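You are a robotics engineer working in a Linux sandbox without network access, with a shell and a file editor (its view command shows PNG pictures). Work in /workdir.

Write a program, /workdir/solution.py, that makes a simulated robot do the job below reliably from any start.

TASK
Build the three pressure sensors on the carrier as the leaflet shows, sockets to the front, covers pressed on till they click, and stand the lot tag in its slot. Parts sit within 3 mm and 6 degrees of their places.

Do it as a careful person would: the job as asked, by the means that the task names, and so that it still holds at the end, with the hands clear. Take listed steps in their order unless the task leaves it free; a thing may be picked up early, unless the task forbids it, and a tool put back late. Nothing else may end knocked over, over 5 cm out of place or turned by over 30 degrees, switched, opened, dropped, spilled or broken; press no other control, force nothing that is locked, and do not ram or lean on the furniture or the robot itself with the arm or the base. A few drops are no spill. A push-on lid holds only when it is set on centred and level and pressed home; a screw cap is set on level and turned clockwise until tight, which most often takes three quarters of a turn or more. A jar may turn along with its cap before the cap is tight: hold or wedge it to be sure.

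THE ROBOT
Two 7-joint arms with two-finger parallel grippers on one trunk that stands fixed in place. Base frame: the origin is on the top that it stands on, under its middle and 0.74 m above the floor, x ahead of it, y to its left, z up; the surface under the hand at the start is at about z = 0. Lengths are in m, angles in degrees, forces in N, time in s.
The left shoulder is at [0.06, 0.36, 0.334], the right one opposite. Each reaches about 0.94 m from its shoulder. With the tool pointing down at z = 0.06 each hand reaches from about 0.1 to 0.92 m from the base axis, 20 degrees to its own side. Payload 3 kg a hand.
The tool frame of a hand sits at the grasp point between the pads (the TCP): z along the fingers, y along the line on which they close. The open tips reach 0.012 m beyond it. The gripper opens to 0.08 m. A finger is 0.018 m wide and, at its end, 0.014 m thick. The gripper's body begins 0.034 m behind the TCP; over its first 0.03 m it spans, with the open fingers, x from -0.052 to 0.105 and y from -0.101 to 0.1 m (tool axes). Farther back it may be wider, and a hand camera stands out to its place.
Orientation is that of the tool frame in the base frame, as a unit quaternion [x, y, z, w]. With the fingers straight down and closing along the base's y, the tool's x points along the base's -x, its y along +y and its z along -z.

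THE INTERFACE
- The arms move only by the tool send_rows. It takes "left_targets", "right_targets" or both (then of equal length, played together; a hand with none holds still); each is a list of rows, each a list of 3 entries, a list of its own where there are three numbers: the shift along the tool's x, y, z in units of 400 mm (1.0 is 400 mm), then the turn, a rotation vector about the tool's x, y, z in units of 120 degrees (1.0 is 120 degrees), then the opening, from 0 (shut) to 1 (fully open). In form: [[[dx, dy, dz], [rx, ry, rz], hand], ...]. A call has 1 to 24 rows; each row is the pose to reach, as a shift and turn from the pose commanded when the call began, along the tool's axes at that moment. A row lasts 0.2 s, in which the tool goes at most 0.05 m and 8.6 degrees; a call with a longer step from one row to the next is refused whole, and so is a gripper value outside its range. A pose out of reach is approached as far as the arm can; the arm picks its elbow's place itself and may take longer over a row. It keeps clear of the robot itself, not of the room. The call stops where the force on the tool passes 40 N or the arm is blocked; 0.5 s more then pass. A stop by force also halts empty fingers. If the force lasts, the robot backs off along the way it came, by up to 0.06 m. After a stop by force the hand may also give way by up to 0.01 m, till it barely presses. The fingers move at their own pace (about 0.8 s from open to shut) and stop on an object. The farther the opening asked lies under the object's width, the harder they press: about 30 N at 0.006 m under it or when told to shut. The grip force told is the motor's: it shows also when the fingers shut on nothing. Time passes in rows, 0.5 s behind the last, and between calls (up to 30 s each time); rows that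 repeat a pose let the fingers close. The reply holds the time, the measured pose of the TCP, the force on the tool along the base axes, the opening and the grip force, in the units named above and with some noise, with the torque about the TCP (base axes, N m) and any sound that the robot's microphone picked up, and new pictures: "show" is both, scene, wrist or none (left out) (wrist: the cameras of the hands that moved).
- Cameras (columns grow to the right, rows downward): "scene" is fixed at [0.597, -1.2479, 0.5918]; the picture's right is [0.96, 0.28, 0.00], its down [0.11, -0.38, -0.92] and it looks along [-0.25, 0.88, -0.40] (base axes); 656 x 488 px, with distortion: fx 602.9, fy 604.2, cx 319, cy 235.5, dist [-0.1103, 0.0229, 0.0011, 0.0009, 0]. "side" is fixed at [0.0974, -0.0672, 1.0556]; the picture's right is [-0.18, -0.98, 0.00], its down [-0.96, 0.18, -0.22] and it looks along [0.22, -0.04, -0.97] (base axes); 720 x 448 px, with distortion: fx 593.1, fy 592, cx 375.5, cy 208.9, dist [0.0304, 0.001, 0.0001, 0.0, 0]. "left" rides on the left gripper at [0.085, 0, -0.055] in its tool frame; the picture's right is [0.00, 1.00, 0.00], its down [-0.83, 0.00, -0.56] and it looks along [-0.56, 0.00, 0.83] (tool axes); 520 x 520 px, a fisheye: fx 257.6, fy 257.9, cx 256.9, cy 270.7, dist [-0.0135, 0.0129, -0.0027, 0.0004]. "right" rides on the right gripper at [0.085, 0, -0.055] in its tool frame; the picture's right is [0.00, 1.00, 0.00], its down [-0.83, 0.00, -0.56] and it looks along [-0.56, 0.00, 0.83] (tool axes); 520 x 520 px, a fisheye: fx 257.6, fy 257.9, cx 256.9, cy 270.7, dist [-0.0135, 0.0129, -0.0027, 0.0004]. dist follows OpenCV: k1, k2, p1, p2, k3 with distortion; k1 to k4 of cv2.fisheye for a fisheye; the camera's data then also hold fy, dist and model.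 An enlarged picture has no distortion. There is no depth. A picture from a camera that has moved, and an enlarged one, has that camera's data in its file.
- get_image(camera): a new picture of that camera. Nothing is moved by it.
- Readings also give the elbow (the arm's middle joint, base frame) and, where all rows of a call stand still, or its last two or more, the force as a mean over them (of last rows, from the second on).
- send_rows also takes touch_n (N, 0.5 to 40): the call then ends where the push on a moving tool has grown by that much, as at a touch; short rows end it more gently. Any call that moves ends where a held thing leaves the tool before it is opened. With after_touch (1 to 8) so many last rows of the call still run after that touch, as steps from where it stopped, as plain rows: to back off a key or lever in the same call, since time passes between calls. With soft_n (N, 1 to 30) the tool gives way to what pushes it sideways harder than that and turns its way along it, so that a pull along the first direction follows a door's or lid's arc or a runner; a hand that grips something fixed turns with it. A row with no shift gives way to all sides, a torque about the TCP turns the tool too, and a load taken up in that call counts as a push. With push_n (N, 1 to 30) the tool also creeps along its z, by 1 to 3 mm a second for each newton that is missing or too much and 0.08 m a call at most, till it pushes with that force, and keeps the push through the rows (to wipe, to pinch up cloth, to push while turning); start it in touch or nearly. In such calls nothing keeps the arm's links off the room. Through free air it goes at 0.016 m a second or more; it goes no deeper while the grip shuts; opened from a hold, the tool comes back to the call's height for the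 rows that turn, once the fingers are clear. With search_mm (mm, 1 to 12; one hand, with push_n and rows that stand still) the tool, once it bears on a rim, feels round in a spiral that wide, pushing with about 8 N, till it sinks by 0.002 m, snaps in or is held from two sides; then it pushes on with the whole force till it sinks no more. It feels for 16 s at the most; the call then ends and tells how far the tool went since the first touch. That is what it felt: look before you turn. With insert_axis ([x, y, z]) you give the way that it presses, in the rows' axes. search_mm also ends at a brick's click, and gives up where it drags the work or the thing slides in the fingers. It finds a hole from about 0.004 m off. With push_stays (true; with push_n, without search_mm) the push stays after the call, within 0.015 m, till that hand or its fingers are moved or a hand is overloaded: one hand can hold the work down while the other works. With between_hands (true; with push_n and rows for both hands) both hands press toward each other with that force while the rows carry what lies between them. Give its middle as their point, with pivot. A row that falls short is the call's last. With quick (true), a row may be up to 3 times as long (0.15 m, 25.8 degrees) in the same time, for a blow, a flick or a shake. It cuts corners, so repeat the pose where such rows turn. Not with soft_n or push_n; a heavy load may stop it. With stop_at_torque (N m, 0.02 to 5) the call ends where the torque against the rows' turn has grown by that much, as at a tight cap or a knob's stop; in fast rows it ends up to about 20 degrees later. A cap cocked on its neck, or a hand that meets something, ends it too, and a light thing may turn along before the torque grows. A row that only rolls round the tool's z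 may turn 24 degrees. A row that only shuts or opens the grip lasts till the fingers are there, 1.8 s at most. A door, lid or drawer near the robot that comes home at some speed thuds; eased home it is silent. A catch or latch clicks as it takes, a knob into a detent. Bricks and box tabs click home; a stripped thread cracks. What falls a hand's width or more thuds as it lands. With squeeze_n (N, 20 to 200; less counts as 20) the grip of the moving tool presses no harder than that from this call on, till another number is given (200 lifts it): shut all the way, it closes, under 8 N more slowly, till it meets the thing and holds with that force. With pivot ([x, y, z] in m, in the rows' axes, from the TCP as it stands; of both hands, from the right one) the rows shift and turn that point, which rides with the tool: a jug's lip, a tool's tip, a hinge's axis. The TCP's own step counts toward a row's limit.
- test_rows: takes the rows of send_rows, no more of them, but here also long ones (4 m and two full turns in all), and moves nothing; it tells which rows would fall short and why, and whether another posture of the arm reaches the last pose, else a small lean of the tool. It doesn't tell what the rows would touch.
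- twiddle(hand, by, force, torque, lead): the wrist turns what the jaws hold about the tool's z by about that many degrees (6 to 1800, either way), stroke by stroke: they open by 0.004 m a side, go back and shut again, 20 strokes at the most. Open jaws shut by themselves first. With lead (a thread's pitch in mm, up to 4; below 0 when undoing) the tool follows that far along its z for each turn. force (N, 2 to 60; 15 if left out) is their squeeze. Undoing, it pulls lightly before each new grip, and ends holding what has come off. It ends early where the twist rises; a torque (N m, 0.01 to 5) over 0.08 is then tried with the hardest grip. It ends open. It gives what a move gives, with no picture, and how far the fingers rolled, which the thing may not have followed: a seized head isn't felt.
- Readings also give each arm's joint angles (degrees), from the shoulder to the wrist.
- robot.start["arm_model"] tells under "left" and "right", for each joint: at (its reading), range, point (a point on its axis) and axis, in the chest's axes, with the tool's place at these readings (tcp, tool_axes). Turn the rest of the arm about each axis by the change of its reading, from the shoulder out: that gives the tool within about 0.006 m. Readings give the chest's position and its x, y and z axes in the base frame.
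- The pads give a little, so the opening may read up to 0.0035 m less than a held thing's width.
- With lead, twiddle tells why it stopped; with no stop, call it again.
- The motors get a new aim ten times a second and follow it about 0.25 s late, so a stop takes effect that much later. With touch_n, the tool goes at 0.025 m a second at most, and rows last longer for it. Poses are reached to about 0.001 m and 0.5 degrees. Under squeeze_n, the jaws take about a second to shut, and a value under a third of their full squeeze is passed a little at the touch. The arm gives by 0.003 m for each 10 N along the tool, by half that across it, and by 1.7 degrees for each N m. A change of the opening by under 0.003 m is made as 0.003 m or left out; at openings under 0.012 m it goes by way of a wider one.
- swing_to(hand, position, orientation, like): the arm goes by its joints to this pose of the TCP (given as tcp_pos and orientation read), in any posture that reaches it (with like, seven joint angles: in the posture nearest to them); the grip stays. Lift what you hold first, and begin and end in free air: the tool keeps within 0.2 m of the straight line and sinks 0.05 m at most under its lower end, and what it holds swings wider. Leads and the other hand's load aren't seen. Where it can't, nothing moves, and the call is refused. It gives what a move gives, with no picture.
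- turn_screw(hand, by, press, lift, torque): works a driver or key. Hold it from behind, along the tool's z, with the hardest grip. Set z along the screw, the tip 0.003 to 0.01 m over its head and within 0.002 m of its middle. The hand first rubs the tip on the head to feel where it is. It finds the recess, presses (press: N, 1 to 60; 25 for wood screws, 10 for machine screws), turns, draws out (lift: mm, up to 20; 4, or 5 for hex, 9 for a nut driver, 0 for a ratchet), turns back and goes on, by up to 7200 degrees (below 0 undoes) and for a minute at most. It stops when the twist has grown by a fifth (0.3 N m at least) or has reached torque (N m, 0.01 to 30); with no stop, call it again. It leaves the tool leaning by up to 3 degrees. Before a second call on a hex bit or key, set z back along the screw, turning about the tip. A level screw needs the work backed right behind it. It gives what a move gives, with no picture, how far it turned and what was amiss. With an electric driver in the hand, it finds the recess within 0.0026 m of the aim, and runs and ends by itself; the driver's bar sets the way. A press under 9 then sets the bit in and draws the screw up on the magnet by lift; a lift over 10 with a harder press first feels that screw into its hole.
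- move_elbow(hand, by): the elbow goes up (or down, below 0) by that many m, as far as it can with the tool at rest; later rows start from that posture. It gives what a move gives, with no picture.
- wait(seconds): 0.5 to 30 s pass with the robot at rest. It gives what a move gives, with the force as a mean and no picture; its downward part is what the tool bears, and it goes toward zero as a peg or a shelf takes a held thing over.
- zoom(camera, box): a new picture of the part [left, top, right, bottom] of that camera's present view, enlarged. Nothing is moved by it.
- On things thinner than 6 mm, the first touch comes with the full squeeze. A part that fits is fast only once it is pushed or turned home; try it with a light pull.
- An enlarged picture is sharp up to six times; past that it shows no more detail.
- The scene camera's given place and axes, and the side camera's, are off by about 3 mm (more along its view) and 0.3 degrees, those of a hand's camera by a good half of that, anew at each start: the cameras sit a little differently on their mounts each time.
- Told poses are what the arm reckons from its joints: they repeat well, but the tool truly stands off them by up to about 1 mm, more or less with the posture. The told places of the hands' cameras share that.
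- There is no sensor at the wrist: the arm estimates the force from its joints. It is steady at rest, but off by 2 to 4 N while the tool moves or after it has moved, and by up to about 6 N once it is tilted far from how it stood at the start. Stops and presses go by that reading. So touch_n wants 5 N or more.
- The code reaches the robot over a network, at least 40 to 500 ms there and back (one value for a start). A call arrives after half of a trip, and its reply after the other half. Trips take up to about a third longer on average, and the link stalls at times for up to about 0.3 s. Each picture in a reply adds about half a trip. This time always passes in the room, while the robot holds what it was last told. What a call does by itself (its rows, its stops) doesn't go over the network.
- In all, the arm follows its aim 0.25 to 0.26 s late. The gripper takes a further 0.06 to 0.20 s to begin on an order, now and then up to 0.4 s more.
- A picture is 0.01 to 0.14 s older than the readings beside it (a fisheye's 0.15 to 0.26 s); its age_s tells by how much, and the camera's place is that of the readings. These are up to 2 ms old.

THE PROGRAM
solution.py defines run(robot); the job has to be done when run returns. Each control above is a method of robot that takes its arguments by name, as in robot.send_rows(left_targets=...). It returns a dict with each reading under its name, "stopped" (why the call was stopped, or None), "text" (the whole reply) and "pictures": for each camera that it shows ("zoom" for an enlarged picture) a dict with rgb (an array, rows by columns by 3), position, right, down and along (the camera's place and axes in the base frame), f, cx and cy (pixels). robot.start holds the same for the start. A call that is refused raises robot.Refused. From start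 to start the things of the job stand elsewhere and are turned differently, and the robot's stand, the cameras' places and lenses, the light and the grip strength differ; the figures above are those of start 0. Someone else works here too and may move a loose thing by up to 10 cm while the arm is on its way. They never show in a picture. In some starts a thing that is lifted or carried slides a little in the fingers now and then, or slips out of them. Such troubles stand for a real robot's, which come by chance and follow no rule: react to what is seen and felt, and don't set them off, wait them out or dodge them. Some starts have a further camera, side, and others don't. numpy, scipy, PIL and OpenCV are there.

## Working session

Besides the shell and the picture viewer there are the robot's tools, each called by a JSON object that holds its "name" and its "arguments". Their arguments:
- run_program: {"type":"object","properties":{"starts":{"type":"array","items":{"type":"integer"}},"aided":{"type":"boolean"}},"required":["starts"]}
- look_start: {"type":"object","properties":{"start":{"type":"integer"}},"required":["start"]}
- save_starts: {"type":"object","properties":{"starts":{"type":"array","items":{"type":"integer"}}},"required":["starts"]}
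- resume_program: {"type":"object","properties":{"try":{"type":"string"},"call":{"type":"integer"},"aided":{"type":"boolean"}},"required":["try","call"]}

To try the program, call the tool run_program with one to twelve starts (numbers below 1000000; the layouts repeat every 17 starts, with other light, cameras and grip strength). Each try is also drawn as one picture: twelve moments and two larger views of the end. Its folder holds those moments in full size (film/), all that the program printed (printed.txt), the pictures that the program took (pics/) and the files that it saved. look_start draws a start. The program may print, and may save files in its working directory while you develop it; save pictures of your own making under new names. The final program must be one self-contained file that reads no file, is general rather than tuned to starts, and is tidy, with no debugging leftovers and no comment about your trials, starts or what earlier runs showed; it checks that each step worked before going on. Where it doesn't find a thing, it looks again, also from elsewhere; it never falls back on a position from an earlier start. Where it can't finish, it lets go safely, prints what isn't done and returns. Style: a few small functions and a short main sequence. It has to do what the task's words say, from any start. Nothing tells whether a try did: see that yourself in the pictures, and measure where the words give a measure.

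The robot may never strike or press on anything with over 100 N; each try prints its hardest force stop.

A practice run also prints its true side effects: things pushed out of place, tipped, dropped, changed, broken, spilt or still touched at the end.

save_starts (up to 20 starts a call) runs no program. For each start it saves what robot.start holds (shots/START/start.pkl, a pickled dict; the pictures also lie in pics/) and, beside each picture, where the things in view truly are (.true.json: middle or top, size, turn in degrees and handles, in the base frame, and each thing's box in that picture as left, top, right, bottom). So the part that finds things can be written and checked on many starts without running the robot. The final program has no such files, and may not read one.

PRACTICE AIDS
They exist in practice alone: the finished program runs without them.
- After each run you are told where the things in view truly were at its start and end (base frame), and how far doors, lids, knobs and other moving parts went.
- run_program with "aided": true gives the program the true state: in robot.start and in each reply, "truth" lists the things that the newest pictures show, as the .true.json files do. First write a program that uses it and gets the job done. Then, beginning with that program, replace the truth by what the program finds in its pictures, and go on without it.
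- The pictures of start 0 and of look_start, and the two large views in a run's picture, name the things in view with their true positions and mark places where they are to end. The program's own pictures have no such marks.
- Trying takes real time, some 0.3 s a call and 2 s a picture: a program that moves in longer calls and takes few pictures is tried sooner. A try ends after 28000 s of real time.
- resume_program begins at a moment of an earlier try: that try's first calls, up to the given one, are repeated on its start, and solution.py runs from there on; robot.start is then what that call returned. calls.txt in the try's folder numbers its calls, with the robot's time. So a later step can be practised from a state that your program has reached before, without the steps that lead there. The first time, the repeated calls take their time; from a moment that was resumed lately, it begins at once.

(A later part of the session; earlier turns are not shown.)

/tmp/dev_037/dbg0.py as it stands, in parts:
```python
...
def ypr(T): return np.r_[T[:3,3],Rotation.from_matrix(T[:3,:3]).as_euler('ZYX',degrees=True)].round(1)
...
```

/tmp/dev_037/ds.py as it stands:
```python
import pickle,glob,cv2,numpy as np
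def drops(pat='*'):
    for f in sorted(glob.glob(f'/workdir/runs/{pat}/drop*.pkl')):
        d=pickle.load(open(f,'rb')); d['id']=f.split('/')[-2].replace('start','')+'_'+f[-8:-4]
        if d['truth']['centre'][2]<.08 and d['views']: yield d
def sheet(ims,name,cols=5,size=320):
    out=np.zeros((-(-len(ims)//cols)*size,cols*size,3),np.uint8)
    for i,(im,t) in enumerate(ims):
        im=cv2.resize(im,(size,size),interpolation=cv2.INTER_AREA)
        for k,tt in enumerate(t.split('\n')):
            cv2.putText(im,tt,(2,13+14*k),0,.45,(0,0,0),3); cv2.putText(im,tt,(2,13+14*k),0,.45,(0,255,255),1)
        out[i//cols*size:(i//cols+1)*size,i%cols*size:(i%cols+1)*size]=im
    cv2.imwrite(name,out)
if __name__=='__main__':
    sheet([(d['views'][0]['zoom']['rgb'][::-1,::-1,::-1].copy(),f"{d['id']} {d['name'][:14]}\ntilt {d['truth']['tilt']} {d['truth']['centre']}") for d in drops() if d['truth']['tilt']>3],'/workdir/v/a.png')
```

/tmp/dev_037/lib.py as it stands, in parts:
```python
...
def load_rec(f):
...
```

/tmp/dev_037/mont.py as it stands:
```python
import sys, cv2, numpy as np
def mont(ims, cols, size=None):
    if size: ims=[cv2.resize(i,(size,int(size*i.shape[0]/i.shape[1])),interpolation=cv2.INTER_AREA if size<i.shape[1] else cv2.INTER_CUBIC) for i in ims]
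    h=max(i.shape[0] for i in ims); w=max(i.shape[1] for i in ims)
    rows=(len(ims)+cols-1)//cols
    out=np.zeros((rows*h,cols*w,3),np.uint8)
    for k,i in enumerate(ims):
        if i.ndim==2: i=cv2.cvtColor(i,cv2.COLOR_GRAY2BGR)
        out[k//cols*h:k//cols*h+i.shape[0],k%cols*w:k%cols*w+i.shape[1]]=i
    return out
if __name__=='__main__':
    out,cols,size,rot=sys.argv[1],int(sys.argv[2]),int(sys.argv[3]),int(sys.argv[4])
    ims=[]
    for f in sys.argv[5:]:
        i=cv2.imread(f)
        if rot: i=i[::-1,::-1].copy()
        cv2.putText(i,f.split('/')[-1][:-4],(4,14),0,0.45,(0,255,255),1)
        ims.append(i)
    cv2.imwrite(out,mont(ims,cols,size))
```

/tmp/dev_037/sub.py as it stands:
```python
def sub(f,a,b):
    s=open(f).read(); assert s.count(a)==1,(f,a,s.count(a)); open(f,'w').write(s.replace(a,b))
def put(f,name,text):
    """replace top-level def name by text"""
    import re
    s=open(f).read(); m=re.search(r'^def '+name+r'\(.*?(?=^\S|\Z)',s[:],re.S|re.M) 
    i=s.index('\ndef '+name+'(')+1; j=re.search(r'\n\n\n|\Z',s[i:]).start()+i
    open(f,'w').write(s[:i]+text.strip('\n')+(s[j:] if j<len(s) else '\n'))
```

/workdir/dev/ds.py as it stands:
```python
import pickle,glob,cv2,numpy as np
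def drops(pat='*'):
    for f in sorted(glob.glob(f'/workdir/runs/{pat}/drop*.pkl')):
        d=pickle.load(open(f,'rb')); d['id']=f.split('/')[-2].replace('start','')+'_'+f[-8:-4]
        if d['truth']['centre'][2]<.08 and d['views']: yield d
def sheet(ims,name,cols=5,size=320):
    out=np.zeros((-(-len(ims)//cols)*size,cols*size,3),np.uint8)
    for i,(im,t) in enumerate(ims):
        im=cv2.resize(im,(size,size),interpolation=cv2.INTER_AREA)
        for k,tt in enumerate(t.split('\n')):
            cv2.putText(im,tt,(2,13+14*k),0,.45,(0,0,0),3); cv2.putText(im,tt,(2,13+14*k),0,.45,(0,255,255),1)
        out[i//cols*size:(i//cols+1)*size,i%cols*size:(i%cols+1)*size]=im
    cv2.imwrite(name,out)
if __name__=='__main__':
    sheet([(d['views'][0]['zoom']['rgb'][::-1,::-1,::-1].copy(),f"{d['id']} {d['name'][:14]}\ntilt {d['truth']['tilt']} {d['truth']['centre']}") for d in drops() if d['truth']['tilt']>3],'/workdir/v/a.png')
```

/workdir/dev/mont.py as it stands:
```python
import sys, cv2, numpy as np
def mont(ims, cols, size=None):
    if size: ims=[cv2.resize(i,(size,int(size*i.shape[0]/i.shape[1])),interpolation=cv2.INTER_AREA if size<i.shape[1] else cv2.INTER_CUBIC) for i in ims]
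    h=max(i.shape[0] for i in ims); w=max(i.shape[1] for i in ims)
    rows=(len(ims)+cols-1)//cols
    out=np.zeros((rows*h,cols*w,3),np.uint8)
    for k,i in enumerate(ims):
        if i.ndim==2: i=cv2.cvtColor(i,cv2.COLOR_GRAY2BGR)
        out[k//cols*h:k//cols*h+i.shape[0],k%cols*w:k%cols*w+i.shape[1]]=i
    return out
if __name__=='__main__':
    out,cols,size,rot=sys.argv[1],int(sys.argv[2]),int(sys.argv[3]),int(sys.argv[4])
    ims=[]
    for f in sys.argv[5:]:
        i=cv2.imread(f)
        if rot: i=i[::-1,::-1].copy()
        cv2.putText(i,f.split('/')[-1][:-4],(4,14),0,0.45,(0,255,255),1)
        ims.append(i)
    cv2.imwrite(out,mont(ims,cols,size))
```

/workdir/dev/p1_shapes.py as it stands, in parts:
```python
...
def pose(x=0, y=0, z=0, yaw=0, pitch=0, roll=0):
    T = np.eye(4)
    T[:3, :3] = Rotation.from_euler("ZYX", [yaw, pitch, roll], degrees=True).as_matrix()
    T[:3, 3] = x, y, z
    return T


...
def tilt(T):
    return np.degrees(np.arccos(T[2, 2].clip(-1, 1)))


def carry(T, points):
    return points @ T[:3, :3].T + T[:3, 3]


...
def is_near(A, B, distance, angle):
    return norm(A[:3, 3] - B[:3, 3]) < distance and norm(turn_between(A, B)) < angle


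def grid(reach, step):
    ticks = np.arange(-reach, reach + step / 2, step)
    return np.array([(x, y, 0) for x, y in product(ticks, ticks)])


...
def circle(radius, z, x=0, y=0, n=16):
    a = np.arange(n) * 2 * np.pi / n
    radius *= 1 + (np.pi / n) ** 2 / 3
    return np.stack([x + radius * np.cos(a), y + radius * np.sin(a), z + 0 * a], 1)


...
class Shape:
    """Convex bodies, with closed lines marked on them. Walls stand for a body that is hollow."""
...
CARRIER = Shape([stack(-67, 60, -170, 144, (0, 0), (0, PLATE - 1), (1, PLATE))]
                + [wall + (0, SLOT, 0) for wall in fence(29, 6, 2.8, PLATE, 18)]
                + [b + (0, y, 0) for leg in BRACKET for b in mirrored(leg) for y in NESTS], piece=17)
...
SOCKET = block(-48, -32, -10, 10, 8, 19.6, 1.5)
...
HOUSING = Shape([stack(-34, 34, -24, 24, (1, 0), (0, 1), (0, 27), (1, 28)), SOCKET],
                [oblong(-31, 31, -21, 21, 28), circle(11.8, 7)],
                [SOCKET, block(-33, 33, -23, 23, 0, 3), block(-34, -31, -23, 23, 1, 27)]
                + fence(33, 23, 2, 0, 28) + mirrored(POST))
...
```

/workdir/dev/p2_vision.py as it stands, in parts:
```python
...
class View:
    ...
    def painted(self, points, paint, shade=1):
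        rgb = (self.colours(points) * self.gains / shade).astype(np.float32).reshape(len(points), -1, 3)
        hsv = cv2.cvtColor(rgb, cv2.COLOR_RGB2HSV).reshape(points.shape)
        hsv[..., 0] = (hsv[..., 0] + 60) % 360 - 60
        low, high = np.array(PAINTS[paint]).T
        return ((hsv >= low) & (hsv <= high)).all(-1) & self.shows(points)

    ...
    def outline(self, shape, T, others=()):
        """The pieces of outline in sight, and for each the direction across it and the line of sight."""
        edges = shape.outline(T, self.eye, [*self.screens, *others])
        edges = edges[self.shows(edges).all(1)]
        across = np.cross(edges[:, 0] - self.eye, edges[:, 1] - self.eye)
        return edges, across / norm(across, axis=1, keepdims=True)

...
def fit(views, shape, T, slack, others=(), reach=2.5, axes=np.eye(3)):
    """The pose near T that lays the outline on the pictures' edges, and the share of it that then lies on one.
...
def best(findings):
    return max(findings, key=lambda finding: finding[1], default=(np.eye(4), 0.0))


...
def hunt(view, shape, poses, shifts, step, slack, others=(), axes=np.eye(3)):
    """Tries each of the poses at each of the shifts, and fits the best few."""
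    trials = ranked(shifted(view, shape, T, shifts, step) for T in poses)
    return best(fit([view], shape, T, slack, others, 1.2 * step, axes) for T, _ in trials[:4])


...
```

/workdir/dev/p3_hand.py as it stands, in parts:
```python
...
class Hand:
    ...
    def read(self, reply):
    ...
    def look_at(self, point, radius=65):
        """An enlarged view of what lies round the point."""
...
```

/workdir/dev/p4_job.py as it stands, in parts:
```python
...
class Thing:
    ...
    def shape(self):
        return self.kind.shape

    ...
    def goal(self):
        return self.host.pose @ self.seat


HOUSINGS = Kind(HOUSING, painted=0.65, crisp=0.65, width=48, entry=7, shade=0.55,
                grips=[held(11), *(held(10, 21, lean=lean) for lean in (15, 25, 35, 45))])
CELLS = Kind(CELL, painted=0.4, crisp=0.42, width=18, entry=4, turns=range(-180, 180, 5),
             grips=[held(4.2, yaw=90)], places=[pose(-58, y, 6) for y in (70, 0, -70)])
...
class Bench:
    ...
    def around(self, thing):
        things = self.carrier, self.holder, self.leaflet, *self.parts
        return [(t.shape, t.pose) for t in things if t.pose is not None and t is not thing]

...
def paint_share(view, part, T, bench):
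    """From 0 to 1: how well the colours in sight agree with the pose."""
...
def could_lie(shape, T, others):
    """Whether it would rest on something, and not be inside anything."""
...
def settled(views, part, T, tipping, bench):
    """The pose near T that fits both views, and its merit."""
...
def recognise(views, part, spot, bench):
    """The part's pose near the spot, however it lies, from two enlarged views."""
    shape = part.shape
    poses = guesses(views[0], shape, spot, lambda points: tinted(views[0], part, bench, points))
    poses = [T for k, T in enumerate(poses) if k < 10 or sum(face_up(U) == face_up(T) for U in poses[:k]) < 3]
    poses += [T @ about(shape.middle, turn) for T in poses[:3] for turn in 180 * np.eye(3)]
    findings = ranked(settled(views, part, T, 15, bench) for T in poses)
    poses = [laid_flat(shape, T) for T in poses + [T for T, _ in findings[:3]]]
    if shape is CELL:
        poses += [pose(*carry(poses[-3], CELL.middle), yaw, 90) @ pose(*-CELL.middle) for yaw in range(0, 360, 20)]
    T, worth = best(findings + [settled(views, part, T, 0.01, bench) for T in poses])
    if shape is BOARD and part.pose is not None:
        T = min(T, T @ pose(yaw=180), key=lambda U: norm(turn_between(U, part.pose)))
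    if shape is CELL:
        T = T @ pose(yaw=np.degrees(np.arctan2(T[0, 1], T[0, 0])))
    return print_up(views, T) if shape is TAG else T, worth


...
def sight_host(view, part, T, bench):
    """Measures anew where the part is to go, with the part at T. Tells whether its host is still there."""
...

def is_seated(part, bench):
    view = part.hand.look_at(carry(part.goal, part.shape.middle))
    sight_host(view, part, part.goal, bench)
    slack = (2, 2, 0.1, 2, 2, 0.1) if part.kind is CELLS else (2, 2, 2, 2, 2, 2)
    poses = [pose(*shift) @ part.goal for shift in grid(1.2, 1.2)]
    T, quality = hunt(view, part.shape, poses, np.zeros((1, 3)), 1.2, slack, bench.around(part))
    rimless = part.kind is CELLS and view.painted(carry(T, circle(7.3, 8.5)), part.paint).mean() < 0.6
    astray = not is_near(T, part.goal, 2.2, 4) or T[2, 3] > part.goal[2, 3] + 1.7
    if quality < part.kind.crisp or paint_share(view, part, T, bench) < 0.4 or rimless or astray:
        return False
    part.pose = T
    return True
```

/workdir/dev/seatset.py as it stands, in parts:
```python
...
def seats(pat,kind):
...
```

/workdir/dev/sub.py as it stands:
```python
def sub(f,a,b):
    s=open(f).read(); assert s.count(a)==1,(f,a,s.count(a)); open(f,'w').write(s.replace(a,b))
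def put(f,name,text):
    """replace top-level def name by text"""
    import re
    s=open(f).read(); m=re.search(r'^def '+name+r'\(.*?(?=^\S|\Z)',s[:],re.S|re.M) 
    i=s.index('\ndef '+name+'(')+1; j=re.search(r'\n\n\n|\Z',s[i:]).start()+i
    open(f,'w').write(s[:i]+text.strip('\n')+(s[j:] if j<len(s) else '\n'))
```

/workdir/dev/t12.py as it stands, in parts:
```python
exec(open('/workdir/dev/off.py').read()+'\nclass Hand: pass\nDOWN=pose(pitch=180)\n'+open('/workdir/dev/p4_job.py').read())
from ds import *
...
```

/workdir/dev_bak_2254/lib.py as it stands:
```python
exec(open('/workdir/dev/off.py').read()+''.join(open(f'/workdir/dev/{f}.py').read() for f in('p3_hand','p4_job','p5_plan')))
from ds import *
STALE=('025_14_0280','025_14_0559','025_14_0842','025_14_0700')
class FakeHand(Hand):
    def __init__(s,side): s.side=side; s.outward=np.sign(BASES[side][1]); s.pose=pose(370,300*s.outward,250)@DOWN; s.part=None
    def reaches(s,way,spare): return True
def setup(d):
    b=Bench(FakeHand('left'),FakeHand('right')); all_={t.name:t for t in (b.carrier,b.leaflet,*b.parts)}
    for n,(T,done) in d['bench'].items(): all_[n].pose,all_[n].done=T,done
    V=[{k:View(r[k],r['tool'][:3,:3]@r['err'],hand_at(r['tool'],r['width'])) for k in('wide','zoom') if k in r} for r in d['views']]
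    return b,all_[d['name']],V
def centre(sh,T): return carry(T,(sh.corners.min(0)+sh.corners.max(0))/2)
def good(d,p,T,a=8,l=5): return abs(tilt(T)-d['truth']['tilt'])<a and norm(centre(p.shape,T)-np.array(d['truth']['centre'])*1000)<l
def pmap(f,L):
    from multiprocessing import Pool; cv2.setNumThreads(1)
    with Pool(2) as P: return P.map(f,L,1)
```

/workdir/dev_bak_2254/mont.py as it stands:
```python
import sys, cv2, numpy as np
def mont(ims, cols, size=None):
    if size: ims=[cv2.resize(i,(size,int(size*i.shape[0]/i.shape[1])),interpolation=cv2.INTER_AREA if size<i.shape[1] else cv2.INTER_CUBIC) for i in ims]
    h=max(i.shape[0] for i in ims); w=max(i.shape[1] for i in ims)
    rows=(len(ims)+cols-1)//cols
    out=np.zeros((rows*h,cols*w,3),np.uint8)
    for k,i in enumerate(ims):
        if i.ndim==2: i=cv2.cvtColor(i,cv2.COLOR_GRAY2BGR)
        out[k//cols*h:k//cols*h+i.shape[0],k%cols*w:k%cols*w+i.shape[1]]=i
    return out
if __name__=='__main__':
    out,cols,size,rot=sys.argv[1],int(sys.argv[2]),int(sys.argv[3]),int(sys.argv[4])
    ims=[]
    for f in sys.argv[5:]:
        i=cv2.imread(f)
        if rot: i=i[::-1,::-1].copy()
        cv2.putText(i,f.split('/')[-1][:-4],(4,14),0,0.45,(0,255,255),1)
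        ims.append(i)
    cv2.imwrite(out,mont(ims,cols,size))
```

```bash
cd /workdir; D=runs/053_start51; awk '{c=substr($2,2)+0} c>140 && c<=180' $D/log.txt | cut -c1-200; rm -f v/a.png; python3 dev/mont.py v/a.png 3 500 0 $D/d0140_seat.png $D/d0153_rec0.png $D/d0153_rec1.png $D/d0162_sight.png $D/d0171_host.png $D/d0179_seat.png
```

```text
234s c153  recog white housing [248.   8.  19.] [ 290.9  -13.7   11.5 -174.8    0.    -0. ] tilt 0 M 0.47 | est-true [14.9 -0.1 -0.5] yaw 5.0 tilt 7
252s c157  host [ 286.7 -105.2    0.2    0.     0.1   -0.1] 0.78
252s c157  NOT SEATED white housing [   4.2    1.4    3.6 -174.8    0.1   -0.1] 0.4 | est-true [14.9 -0.1 -0.5] yaw 5.0 tilt 7
252s c158  grip white housing left direct tool [ 291  -14   35 -175    0    0] w 48 68
262s c162  sight white housing [ 291.1  -13.8   11.5 -174.5    0.    -0. ] 0.42 | est-true [15.  -0.1 -0.5] yaw 5.0 tilt 7
268s c166  took white housing w 48.4 [ -0.4   0.  -22.4   0.1  -0.1  -0.2]
276s c171  load [  0.9  -0.7 -21.5  -1.3   6.8  -1.1] 0.7 w 48.4 | est-true [-12.    0.7   1.4] yaw 179.0 tilt 7
276s c171  host [ 287.7 -105.4    0.1    0.5    0.1   -0.1] 0.88
283s c174  lower  0.0 [ 0.4  0.2  0.  -0.1  0.1 -0.1] tool [284 -15  29   2   1  -7] tilt 0 F [-0.2 -2.4  2.6] True
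287s c179  host [ 286.7 -105.2    0.4    0.     0.1   -0.1] 0.81
287s c179  SEATED white housing [ 0.4 -0.3 -0.2  0.3 -0.1 -0.1] 0.76 | est-true [-11.9  -0.5   0. ] yaw 180.0 tilt 0
```

View /workdir/v/a.png

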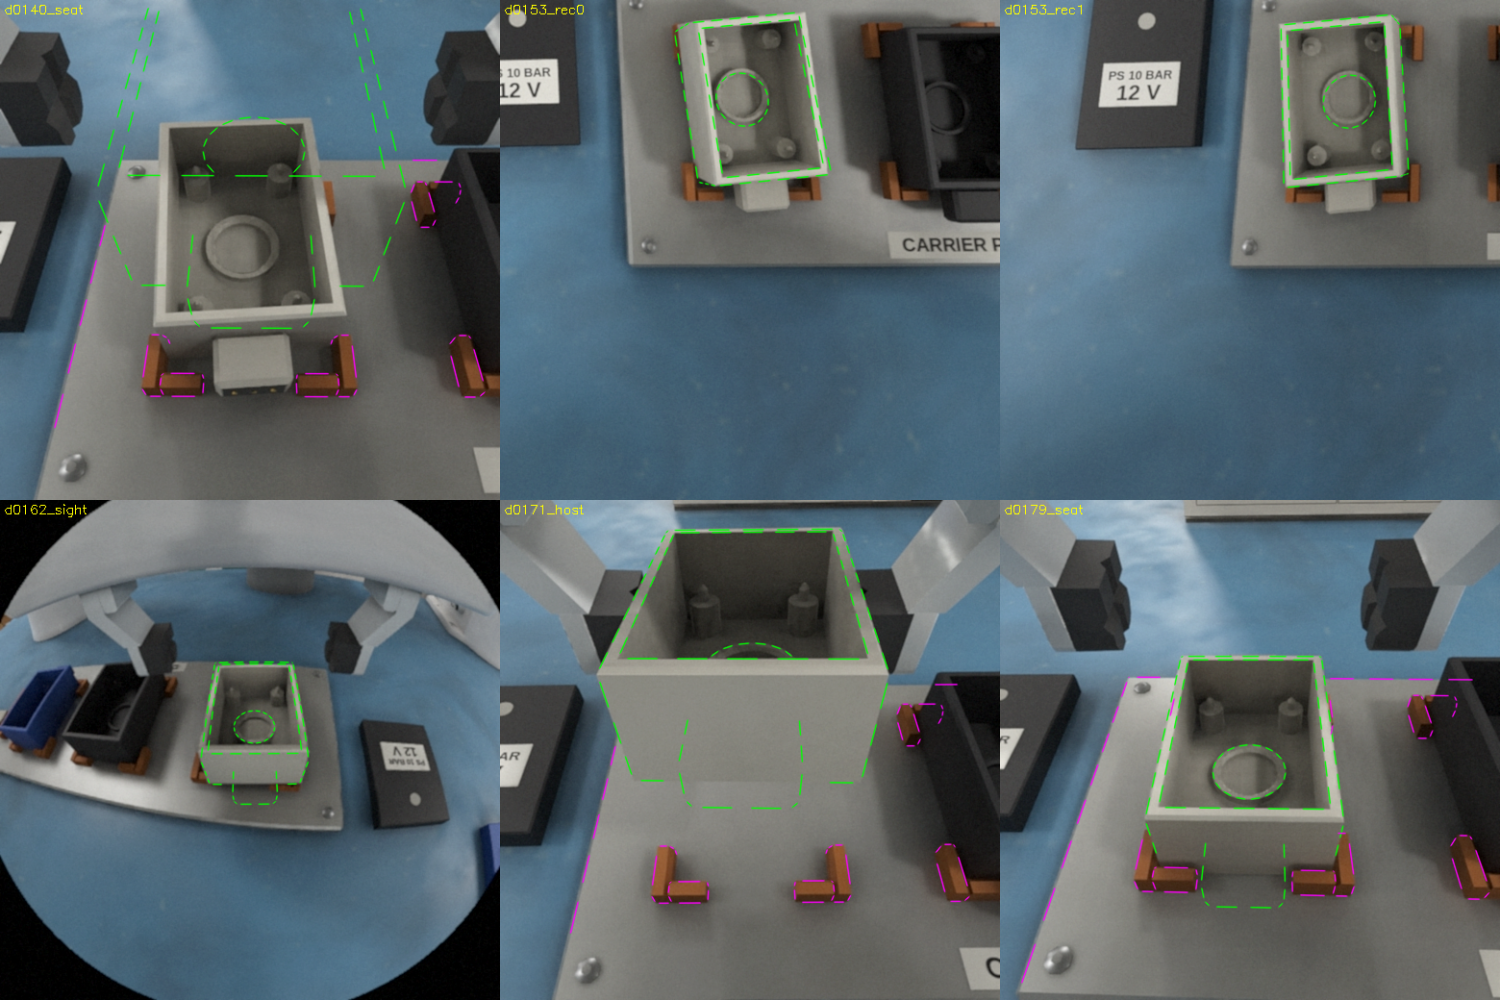

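```bash
cd /workdir; cat > dev/t47.py <<'E'
exec(open('/workdir/dev/lib.py').read())
d,b,p,V=load_rec('/workdir/runs/053_start51/rec0153.pkl')
T,w=recognise(V,p,d['spot'],b); print(ypr(T),w)
for turn in (0,180):
    for tip in (15,.01):
        U,m=settled(V,p,T@pose(yaw=turn),tip,b); print(turn,tip,ypr(U),round(tilt(U)),round(m,2),could_lie(p.shape,U,b.around(p)),[round(fit([v],p.shape,U,(1,1,.01,.01,.01,.5),b.around(p),1.5)[1],2) for v in V],[paint_share(v,p,U,b) for v in V])
E
python3 dev/t47.py; cat > dev/t48.py <<'E'
exec(open('/workdir/dev/seatset.py').read())
S=Shape([SOCKET],piece=4)
R=[]
for c in [*seats('04[4-9]*','housing'),*seats('05*','housing')]:
    v,p,b=c['view'],c['part'],c['bench']
    if p.kind is not HOUSINGS or not c['said']: continue
    T=c['est']; o=[(HOUSING_BODY,T),(CARRIER,p.host.pose)] if 0 else [(HOUSING,T),(CARRIER,p.host.pose)]
    n=len(v.outline(S,T,o)[0]); q=fit([v],S,T,[.3]*6,o,1)[1]
    R.append((round(q,2),n,c['id'],p.paint))
R.sort(); print(len(R)); [print(r) for r in R[:14]]; print(np.percentile([r[0] for r in R],[10,50,90]))
E
python3 dev/t48.py
```

```text
[ 290.95  -13.71   11.54 -174.77    0.     -0.  ] 0.47191212381509495
0 15 [ 293.55  -13.39   12.69 -175.42    6.54   -1.33] 7 1.12 True [np.float64(0.88), np.float64(0.82)] [1, 1]
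0 0.01 [ 290.95  -13.71   11.56 -174.76    0.     -0.  ] 0 0.47 True [np.float64(0.42), np.float64(0.53)] [1, 1]
180 15 [293.56 -13.39  12.7    4.59  -6.54   1.32] 7 1.22 True [np.float64(0.9), np.float64(0.84)] [1, 1]
180 0.01 [291.01 -13.72  11.26   5.48  -0.     0.  ] 0 0.44 True [np.float64(0.38), np.float64(0.51)] [1, 1]
124
(np.float64(0.1), 21, '053_51_179', 'white')
(np.float64(0.57), 21, '053_46_152', 'black')
(np.float64(0.68), 13, '045_41_90', 'black')
(np.float64(0.73), 21, '049_53_86', 'black')
(np.float64(0.74), 15, '045_32_109', 'black')
(np.float64(0.75), 13, '045_37_87', 'black')
(np.float64(0.78), 13, '049_43_167', 'black')
(np.float64(0.8), 21, '049_50_131', 'black')
(np.float64(0.82), 15, '053_55_159', 'black')
(np.float64(0.83), 13, '046_3_144', 'black')
(np.float64(0.83), 13, '051_61_113', 'white')
(np.float64(0.84), 13, '053_51_119', 'black')
(np.float64(0.84), 15, '044_12_110', 'black')
(np.float64(0.86), 13, '046_7_119', 'black')
[0.85 0.98 0.99]
```

```bash
cd /workdir; cat > dev/t49.py <<'E'
exec(open('/workdir/dev/seatset.py').read())
R={}
for c in [*seats('04[4-9]*',''),*seats('05*','')]:
    v,p,b=c['view'],c['part'],c['bench']
    if not c['said']: continue
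    o=[(p.host.shape,p.host.pose)]
    q=[fit([v],p.shape,c['est']@pose(yaw=y),[.3]*6,o,1)[1] for y in (0,180)]
    R.setdefault(p.name.split()[0] if p.kind is CELLS else p.name.split()[-1],[]).append((round(float(q[1]-q[0]),2),round(float(q[0]),2),c['id'],p.paint))
for k,r in R.items(): r.sort(reverse=True); print(k,len(r),r[:5],np.percentile([x[0] for x in r],[0,10,50,90]))
E
python3 dev/t49.py
```

```text
housing 124 [(0.1, 0.76, '053_51_179', 'white'), (-0.04, 0.9, '053_46_152', 'black'), (-0.05, 0.94, '046_7_119', 'black'), (-0.05, 0.94, '046_3_144', 'black'), (-0.05, 0.93, '045_41_90', 'black')] [-0.11 -0.08 -0.07 -0.06]
cell 118 [(-0.0, 0.79, '044_0_178', 'brass'), (-0.0, 0.77, '045_34_133', 'brass'), (-0.0, 0.76, '046_6_292', 'brass'), (0.0, 0.75, '049_55_234', 'brass'), (0.0, 0.74, '053_52_188', 'brass')] [ 0.  0. -0.  0.]
board 125 [(-0.0, 0.94, '045_34_202', 'red'), (-0.0, 0.93, '045_31_212', 'red'), (0.0, 0.92, '053_51_444', 'red'), (0.0, 0.91, '049_45_354', 'red'), (0.0, 0.89, '045_39_360', 'red')] [0. 0. 0. 0.]
cover 125 [(-0.05, 0.7, '045_31_275', 'white'), (-0.1, 0.8, '049_43_747', 'black'), (-0.13, 0.81, '053_52_517', 'black'), (-0.15, 0.84, '049_53_479', 'black'), (-0.15, 0.77, '049_43_719', 'white')] [-0.27 -0.25 -0.22 -0.17]
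tag 39 [(0.0, 1.0, '053_52_601', 'yellow'), (0.0, 1.0, '053_49_769', 'yellow'), (-0.0, 1.0, '051_59_389', 'yellow'), (0.0, 1.0, '051_42_388', 'yellow'), (0.0, 1.0, '049_56_729', 'yellow')] [0. 0. 0. 0.]
```

```bash
cd /workdir; python3 - <<'E'
exec(open('dev/sub.py').read())
f='dev/p4_job.py'
sub(f,'''    T, worth = best(findings + [settled(views, part, T, 0.01, bench) for T in poses])
''','''    findings += [settled(views, part, T, 0.01, bench) for T in poses]
    poses = [best(findings)[0] @ pose(yaw=turn) for turn in (0, 180)]
    T, worth = best(findings + [settled(views, part, T, tipping, bench) for T in poses for tipping in (15, 0.01)])
''')
put(f,'is_seated','''
def is_seated(part, bench):
    """Whether a close look shows the part down in its seat, the right way round."""
    view = part.hand.look_at(carry(part.goal, part.shape.middle))
    sight_host(view, part, part.goal, bench)
    others, slack = bench.around(part), (2, 2, 0.1, 2, 2, 0.1) if part.kind is CELLS else (2, 2, 2, 2, 2, 2)
    poses = [pose(*shift) @ part.goal for shift in grid(1.2, 1.2)]
    T, quality = hunt(view, part.shape, poses, np.zeros((1, 3)), 1.2, slack, others)
    forwards, backwards = (fit([view], part.shape, T @ pose(yaw=turn), [0.3] * 6, others, 1)[1] for turn in (0, 180))
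    rimless = part.kind is CELLS and view.painted(carry(T, circle(7.3, 8.5)), part.paint).mean() < 0.6
    unlike = quality < part.kind.crisp or paint_share(view, part, T, bench) < 0.4 or rimless
    astray = not is_near(T, part.goal, 2.2, 4) or T[2, 3] > part.goal[2, 3] + 1.7
    if unlike or astray or backwards > forwards + 0.03:
        return False
    part.pose = T
    return True
''')
E
python3 dev/t47.py | head -1; rm -f /tmp/new32.done; (python3 dev/t32.py . 0.5 > /tmp/new32.txt 2>&1; cp /tmp/R32.json /tmp/R32_new4.json; touch /tmp/new32.done) > /dev/null 2>&1 &
cd /workdir; D=runs/053_start55; awk '{c=substr($2,2)+0} c>=850 && c<=968' $D/log.txt | grep -v " test " | cut -c1-190; ls $D/d08[5-9]*.png $D/d09*.png | sed 's#.*/##' | tr '\n' ' '
```

```text
[293.56 -13.39  12.7    4.59  -6.54   1.32] 1.2208537274810032
1780s c851  sight lot tag [ 346.3 -335.5    6.     4.    -2.1   -0.1] 0.91 | est-true [ 1.6  1.5 -0. ] yaw 4.0 tilt 0
1787s c855  took lot tag w 49.4 [ 10.4   0.  -38.7  -0.  -15.2   0.3]
1792s c859  load [  9.2  -0.8 -38.1   0.5 -13.1  -0.5] 0.94 w 49.4 | est-true [-0.3  1.2  0.5] yaw 90.0 tilt 3
1792s c859  host [285.   -3.6  -0.2  -0.    0.1   0. ] 0.9
1796s c861     FELL lot tag [ 285. -153.   96.]
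1796s c861   ! lower it slipped out of the fingers
1802s c868  host [285.2  -3.4   0.   -0.    0.1   0. ] 0.83
1802s c868  NOT SEATED lot tag [-0.5 -0.3 48.4  0.1  0.1 -0.3] 0.85 | est-true [ 0.3 -0.9 48.4] yaw 90.0 tilt 7
1818s c881  recog lot tag [ 288. -148.   26.] [ 285.3 -119.1   38.6   80.6   90.   170.5] tilt 90 M 0.18 | est-true [ 0.3 11.9  9.6] yaw 90.0 tilt 7
1833s c889  recog lot tag [ 636. -584.   26.] [ 615.8 -625.8   40.8  -30.4  -40.2  -50.6] tilt 61 M 0.02 | est-true [ 331.6 -455.5   22. ] yaw 90.0 tilt 7
1850s c897  recog lot tag [ 284. -292.   26.] [ 265.6 -325.7   25.   -33.6   -0.   -90. ] tilt 90 M 0.01 | est-true [  -7.8 -156.2   -4. ] yaw 90.0 tilt 7
1868s c905  recog lot tag [285. -94.  22.] [ 285.4 -113.5   38.9  169.4   90.  -100.4] tilt 90 M 0.16 | est-true [ 0.3 17.5  9.9] yaw 90.0 tilt 7
1897s c923  recog lot tag [ 280. -316.   26.] [ 293.6 -265.    25.   174.3    0.   -90. ] tilt 90 M 0.01 | est-true [   6.5 -133.9   -4. ] yaw 90.0 tilt 7
1912s c929  grip lot tag right OTHER land 91 tool [ 285 -139   50  -90    0   -5] w 50 70.0
1919s c932  sight lot tag [ 287.9 -123.6   38.6  100.4   90.  -169.9] 0.54 | est-true [3.  7.4 9.6] yaw 90.0 tilt 7
1925s c936  took lot tag w 48.9 [-20.7  -0.   -9.3 174.4  85.  174.2]
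1934s c941  lower HIGH 28.6 [-28.6   0.1  -0.5  -0.1  -0.2  -0.1] tool [ 419 -320   42    0    0   -4] tilt 91 F [-0.8 -0.5  2.8] True
1942s c947  lower HIGH 28.5 [-28.5   0.9  -0.   -0.1  -0.1  -0.1] tool [ 480 -359   42    0    0   -4] tilt 91 F [-2.  -1.5  1.8] True
1949s c953  lower HIGH 28.7 [-28.7   0.6   0.2   0.1  -0.   -0.3] tool [ 420 -440   42    0    0   -4] tilt 91 F [-1.8 -0.8  3.5] True
1950s c954   ! set_down there is no room to set it down
1957s c960  lower HIGH 28.3 [-28.3   0.5  -0.3   0.   -0.    0.2] tool [ 479 -460   42    0    0   -4] tilt 91 F [ 0.4 -1.2  4.1] True
1970s c967     send_rows STOP stopped in row 8 (right hand): the force on the tool passed its limit at 40 N (the readings are from after the stop); the commanded pose is now the measured one
1970s c967  lower HIGH 28.6 [-28.6   0.1  -0.6   0.   -0.    0.2] tool [ 461 -240   42  150    0   -4] tilt 91 F [-0.3 -1.2  0.3] True
d0851_sight.png d0859_host.png d0868_host.png d0868_seat.png d0881_rec0.png d0881_rec1.png d0889_rec0.png d0889_rec1.png d0897_rec0.png d0897_rec1.png d0905_rec0.png d0905_rec1.png d0923_rec0.png d0923_rec1.png d0932_sight.png 
```

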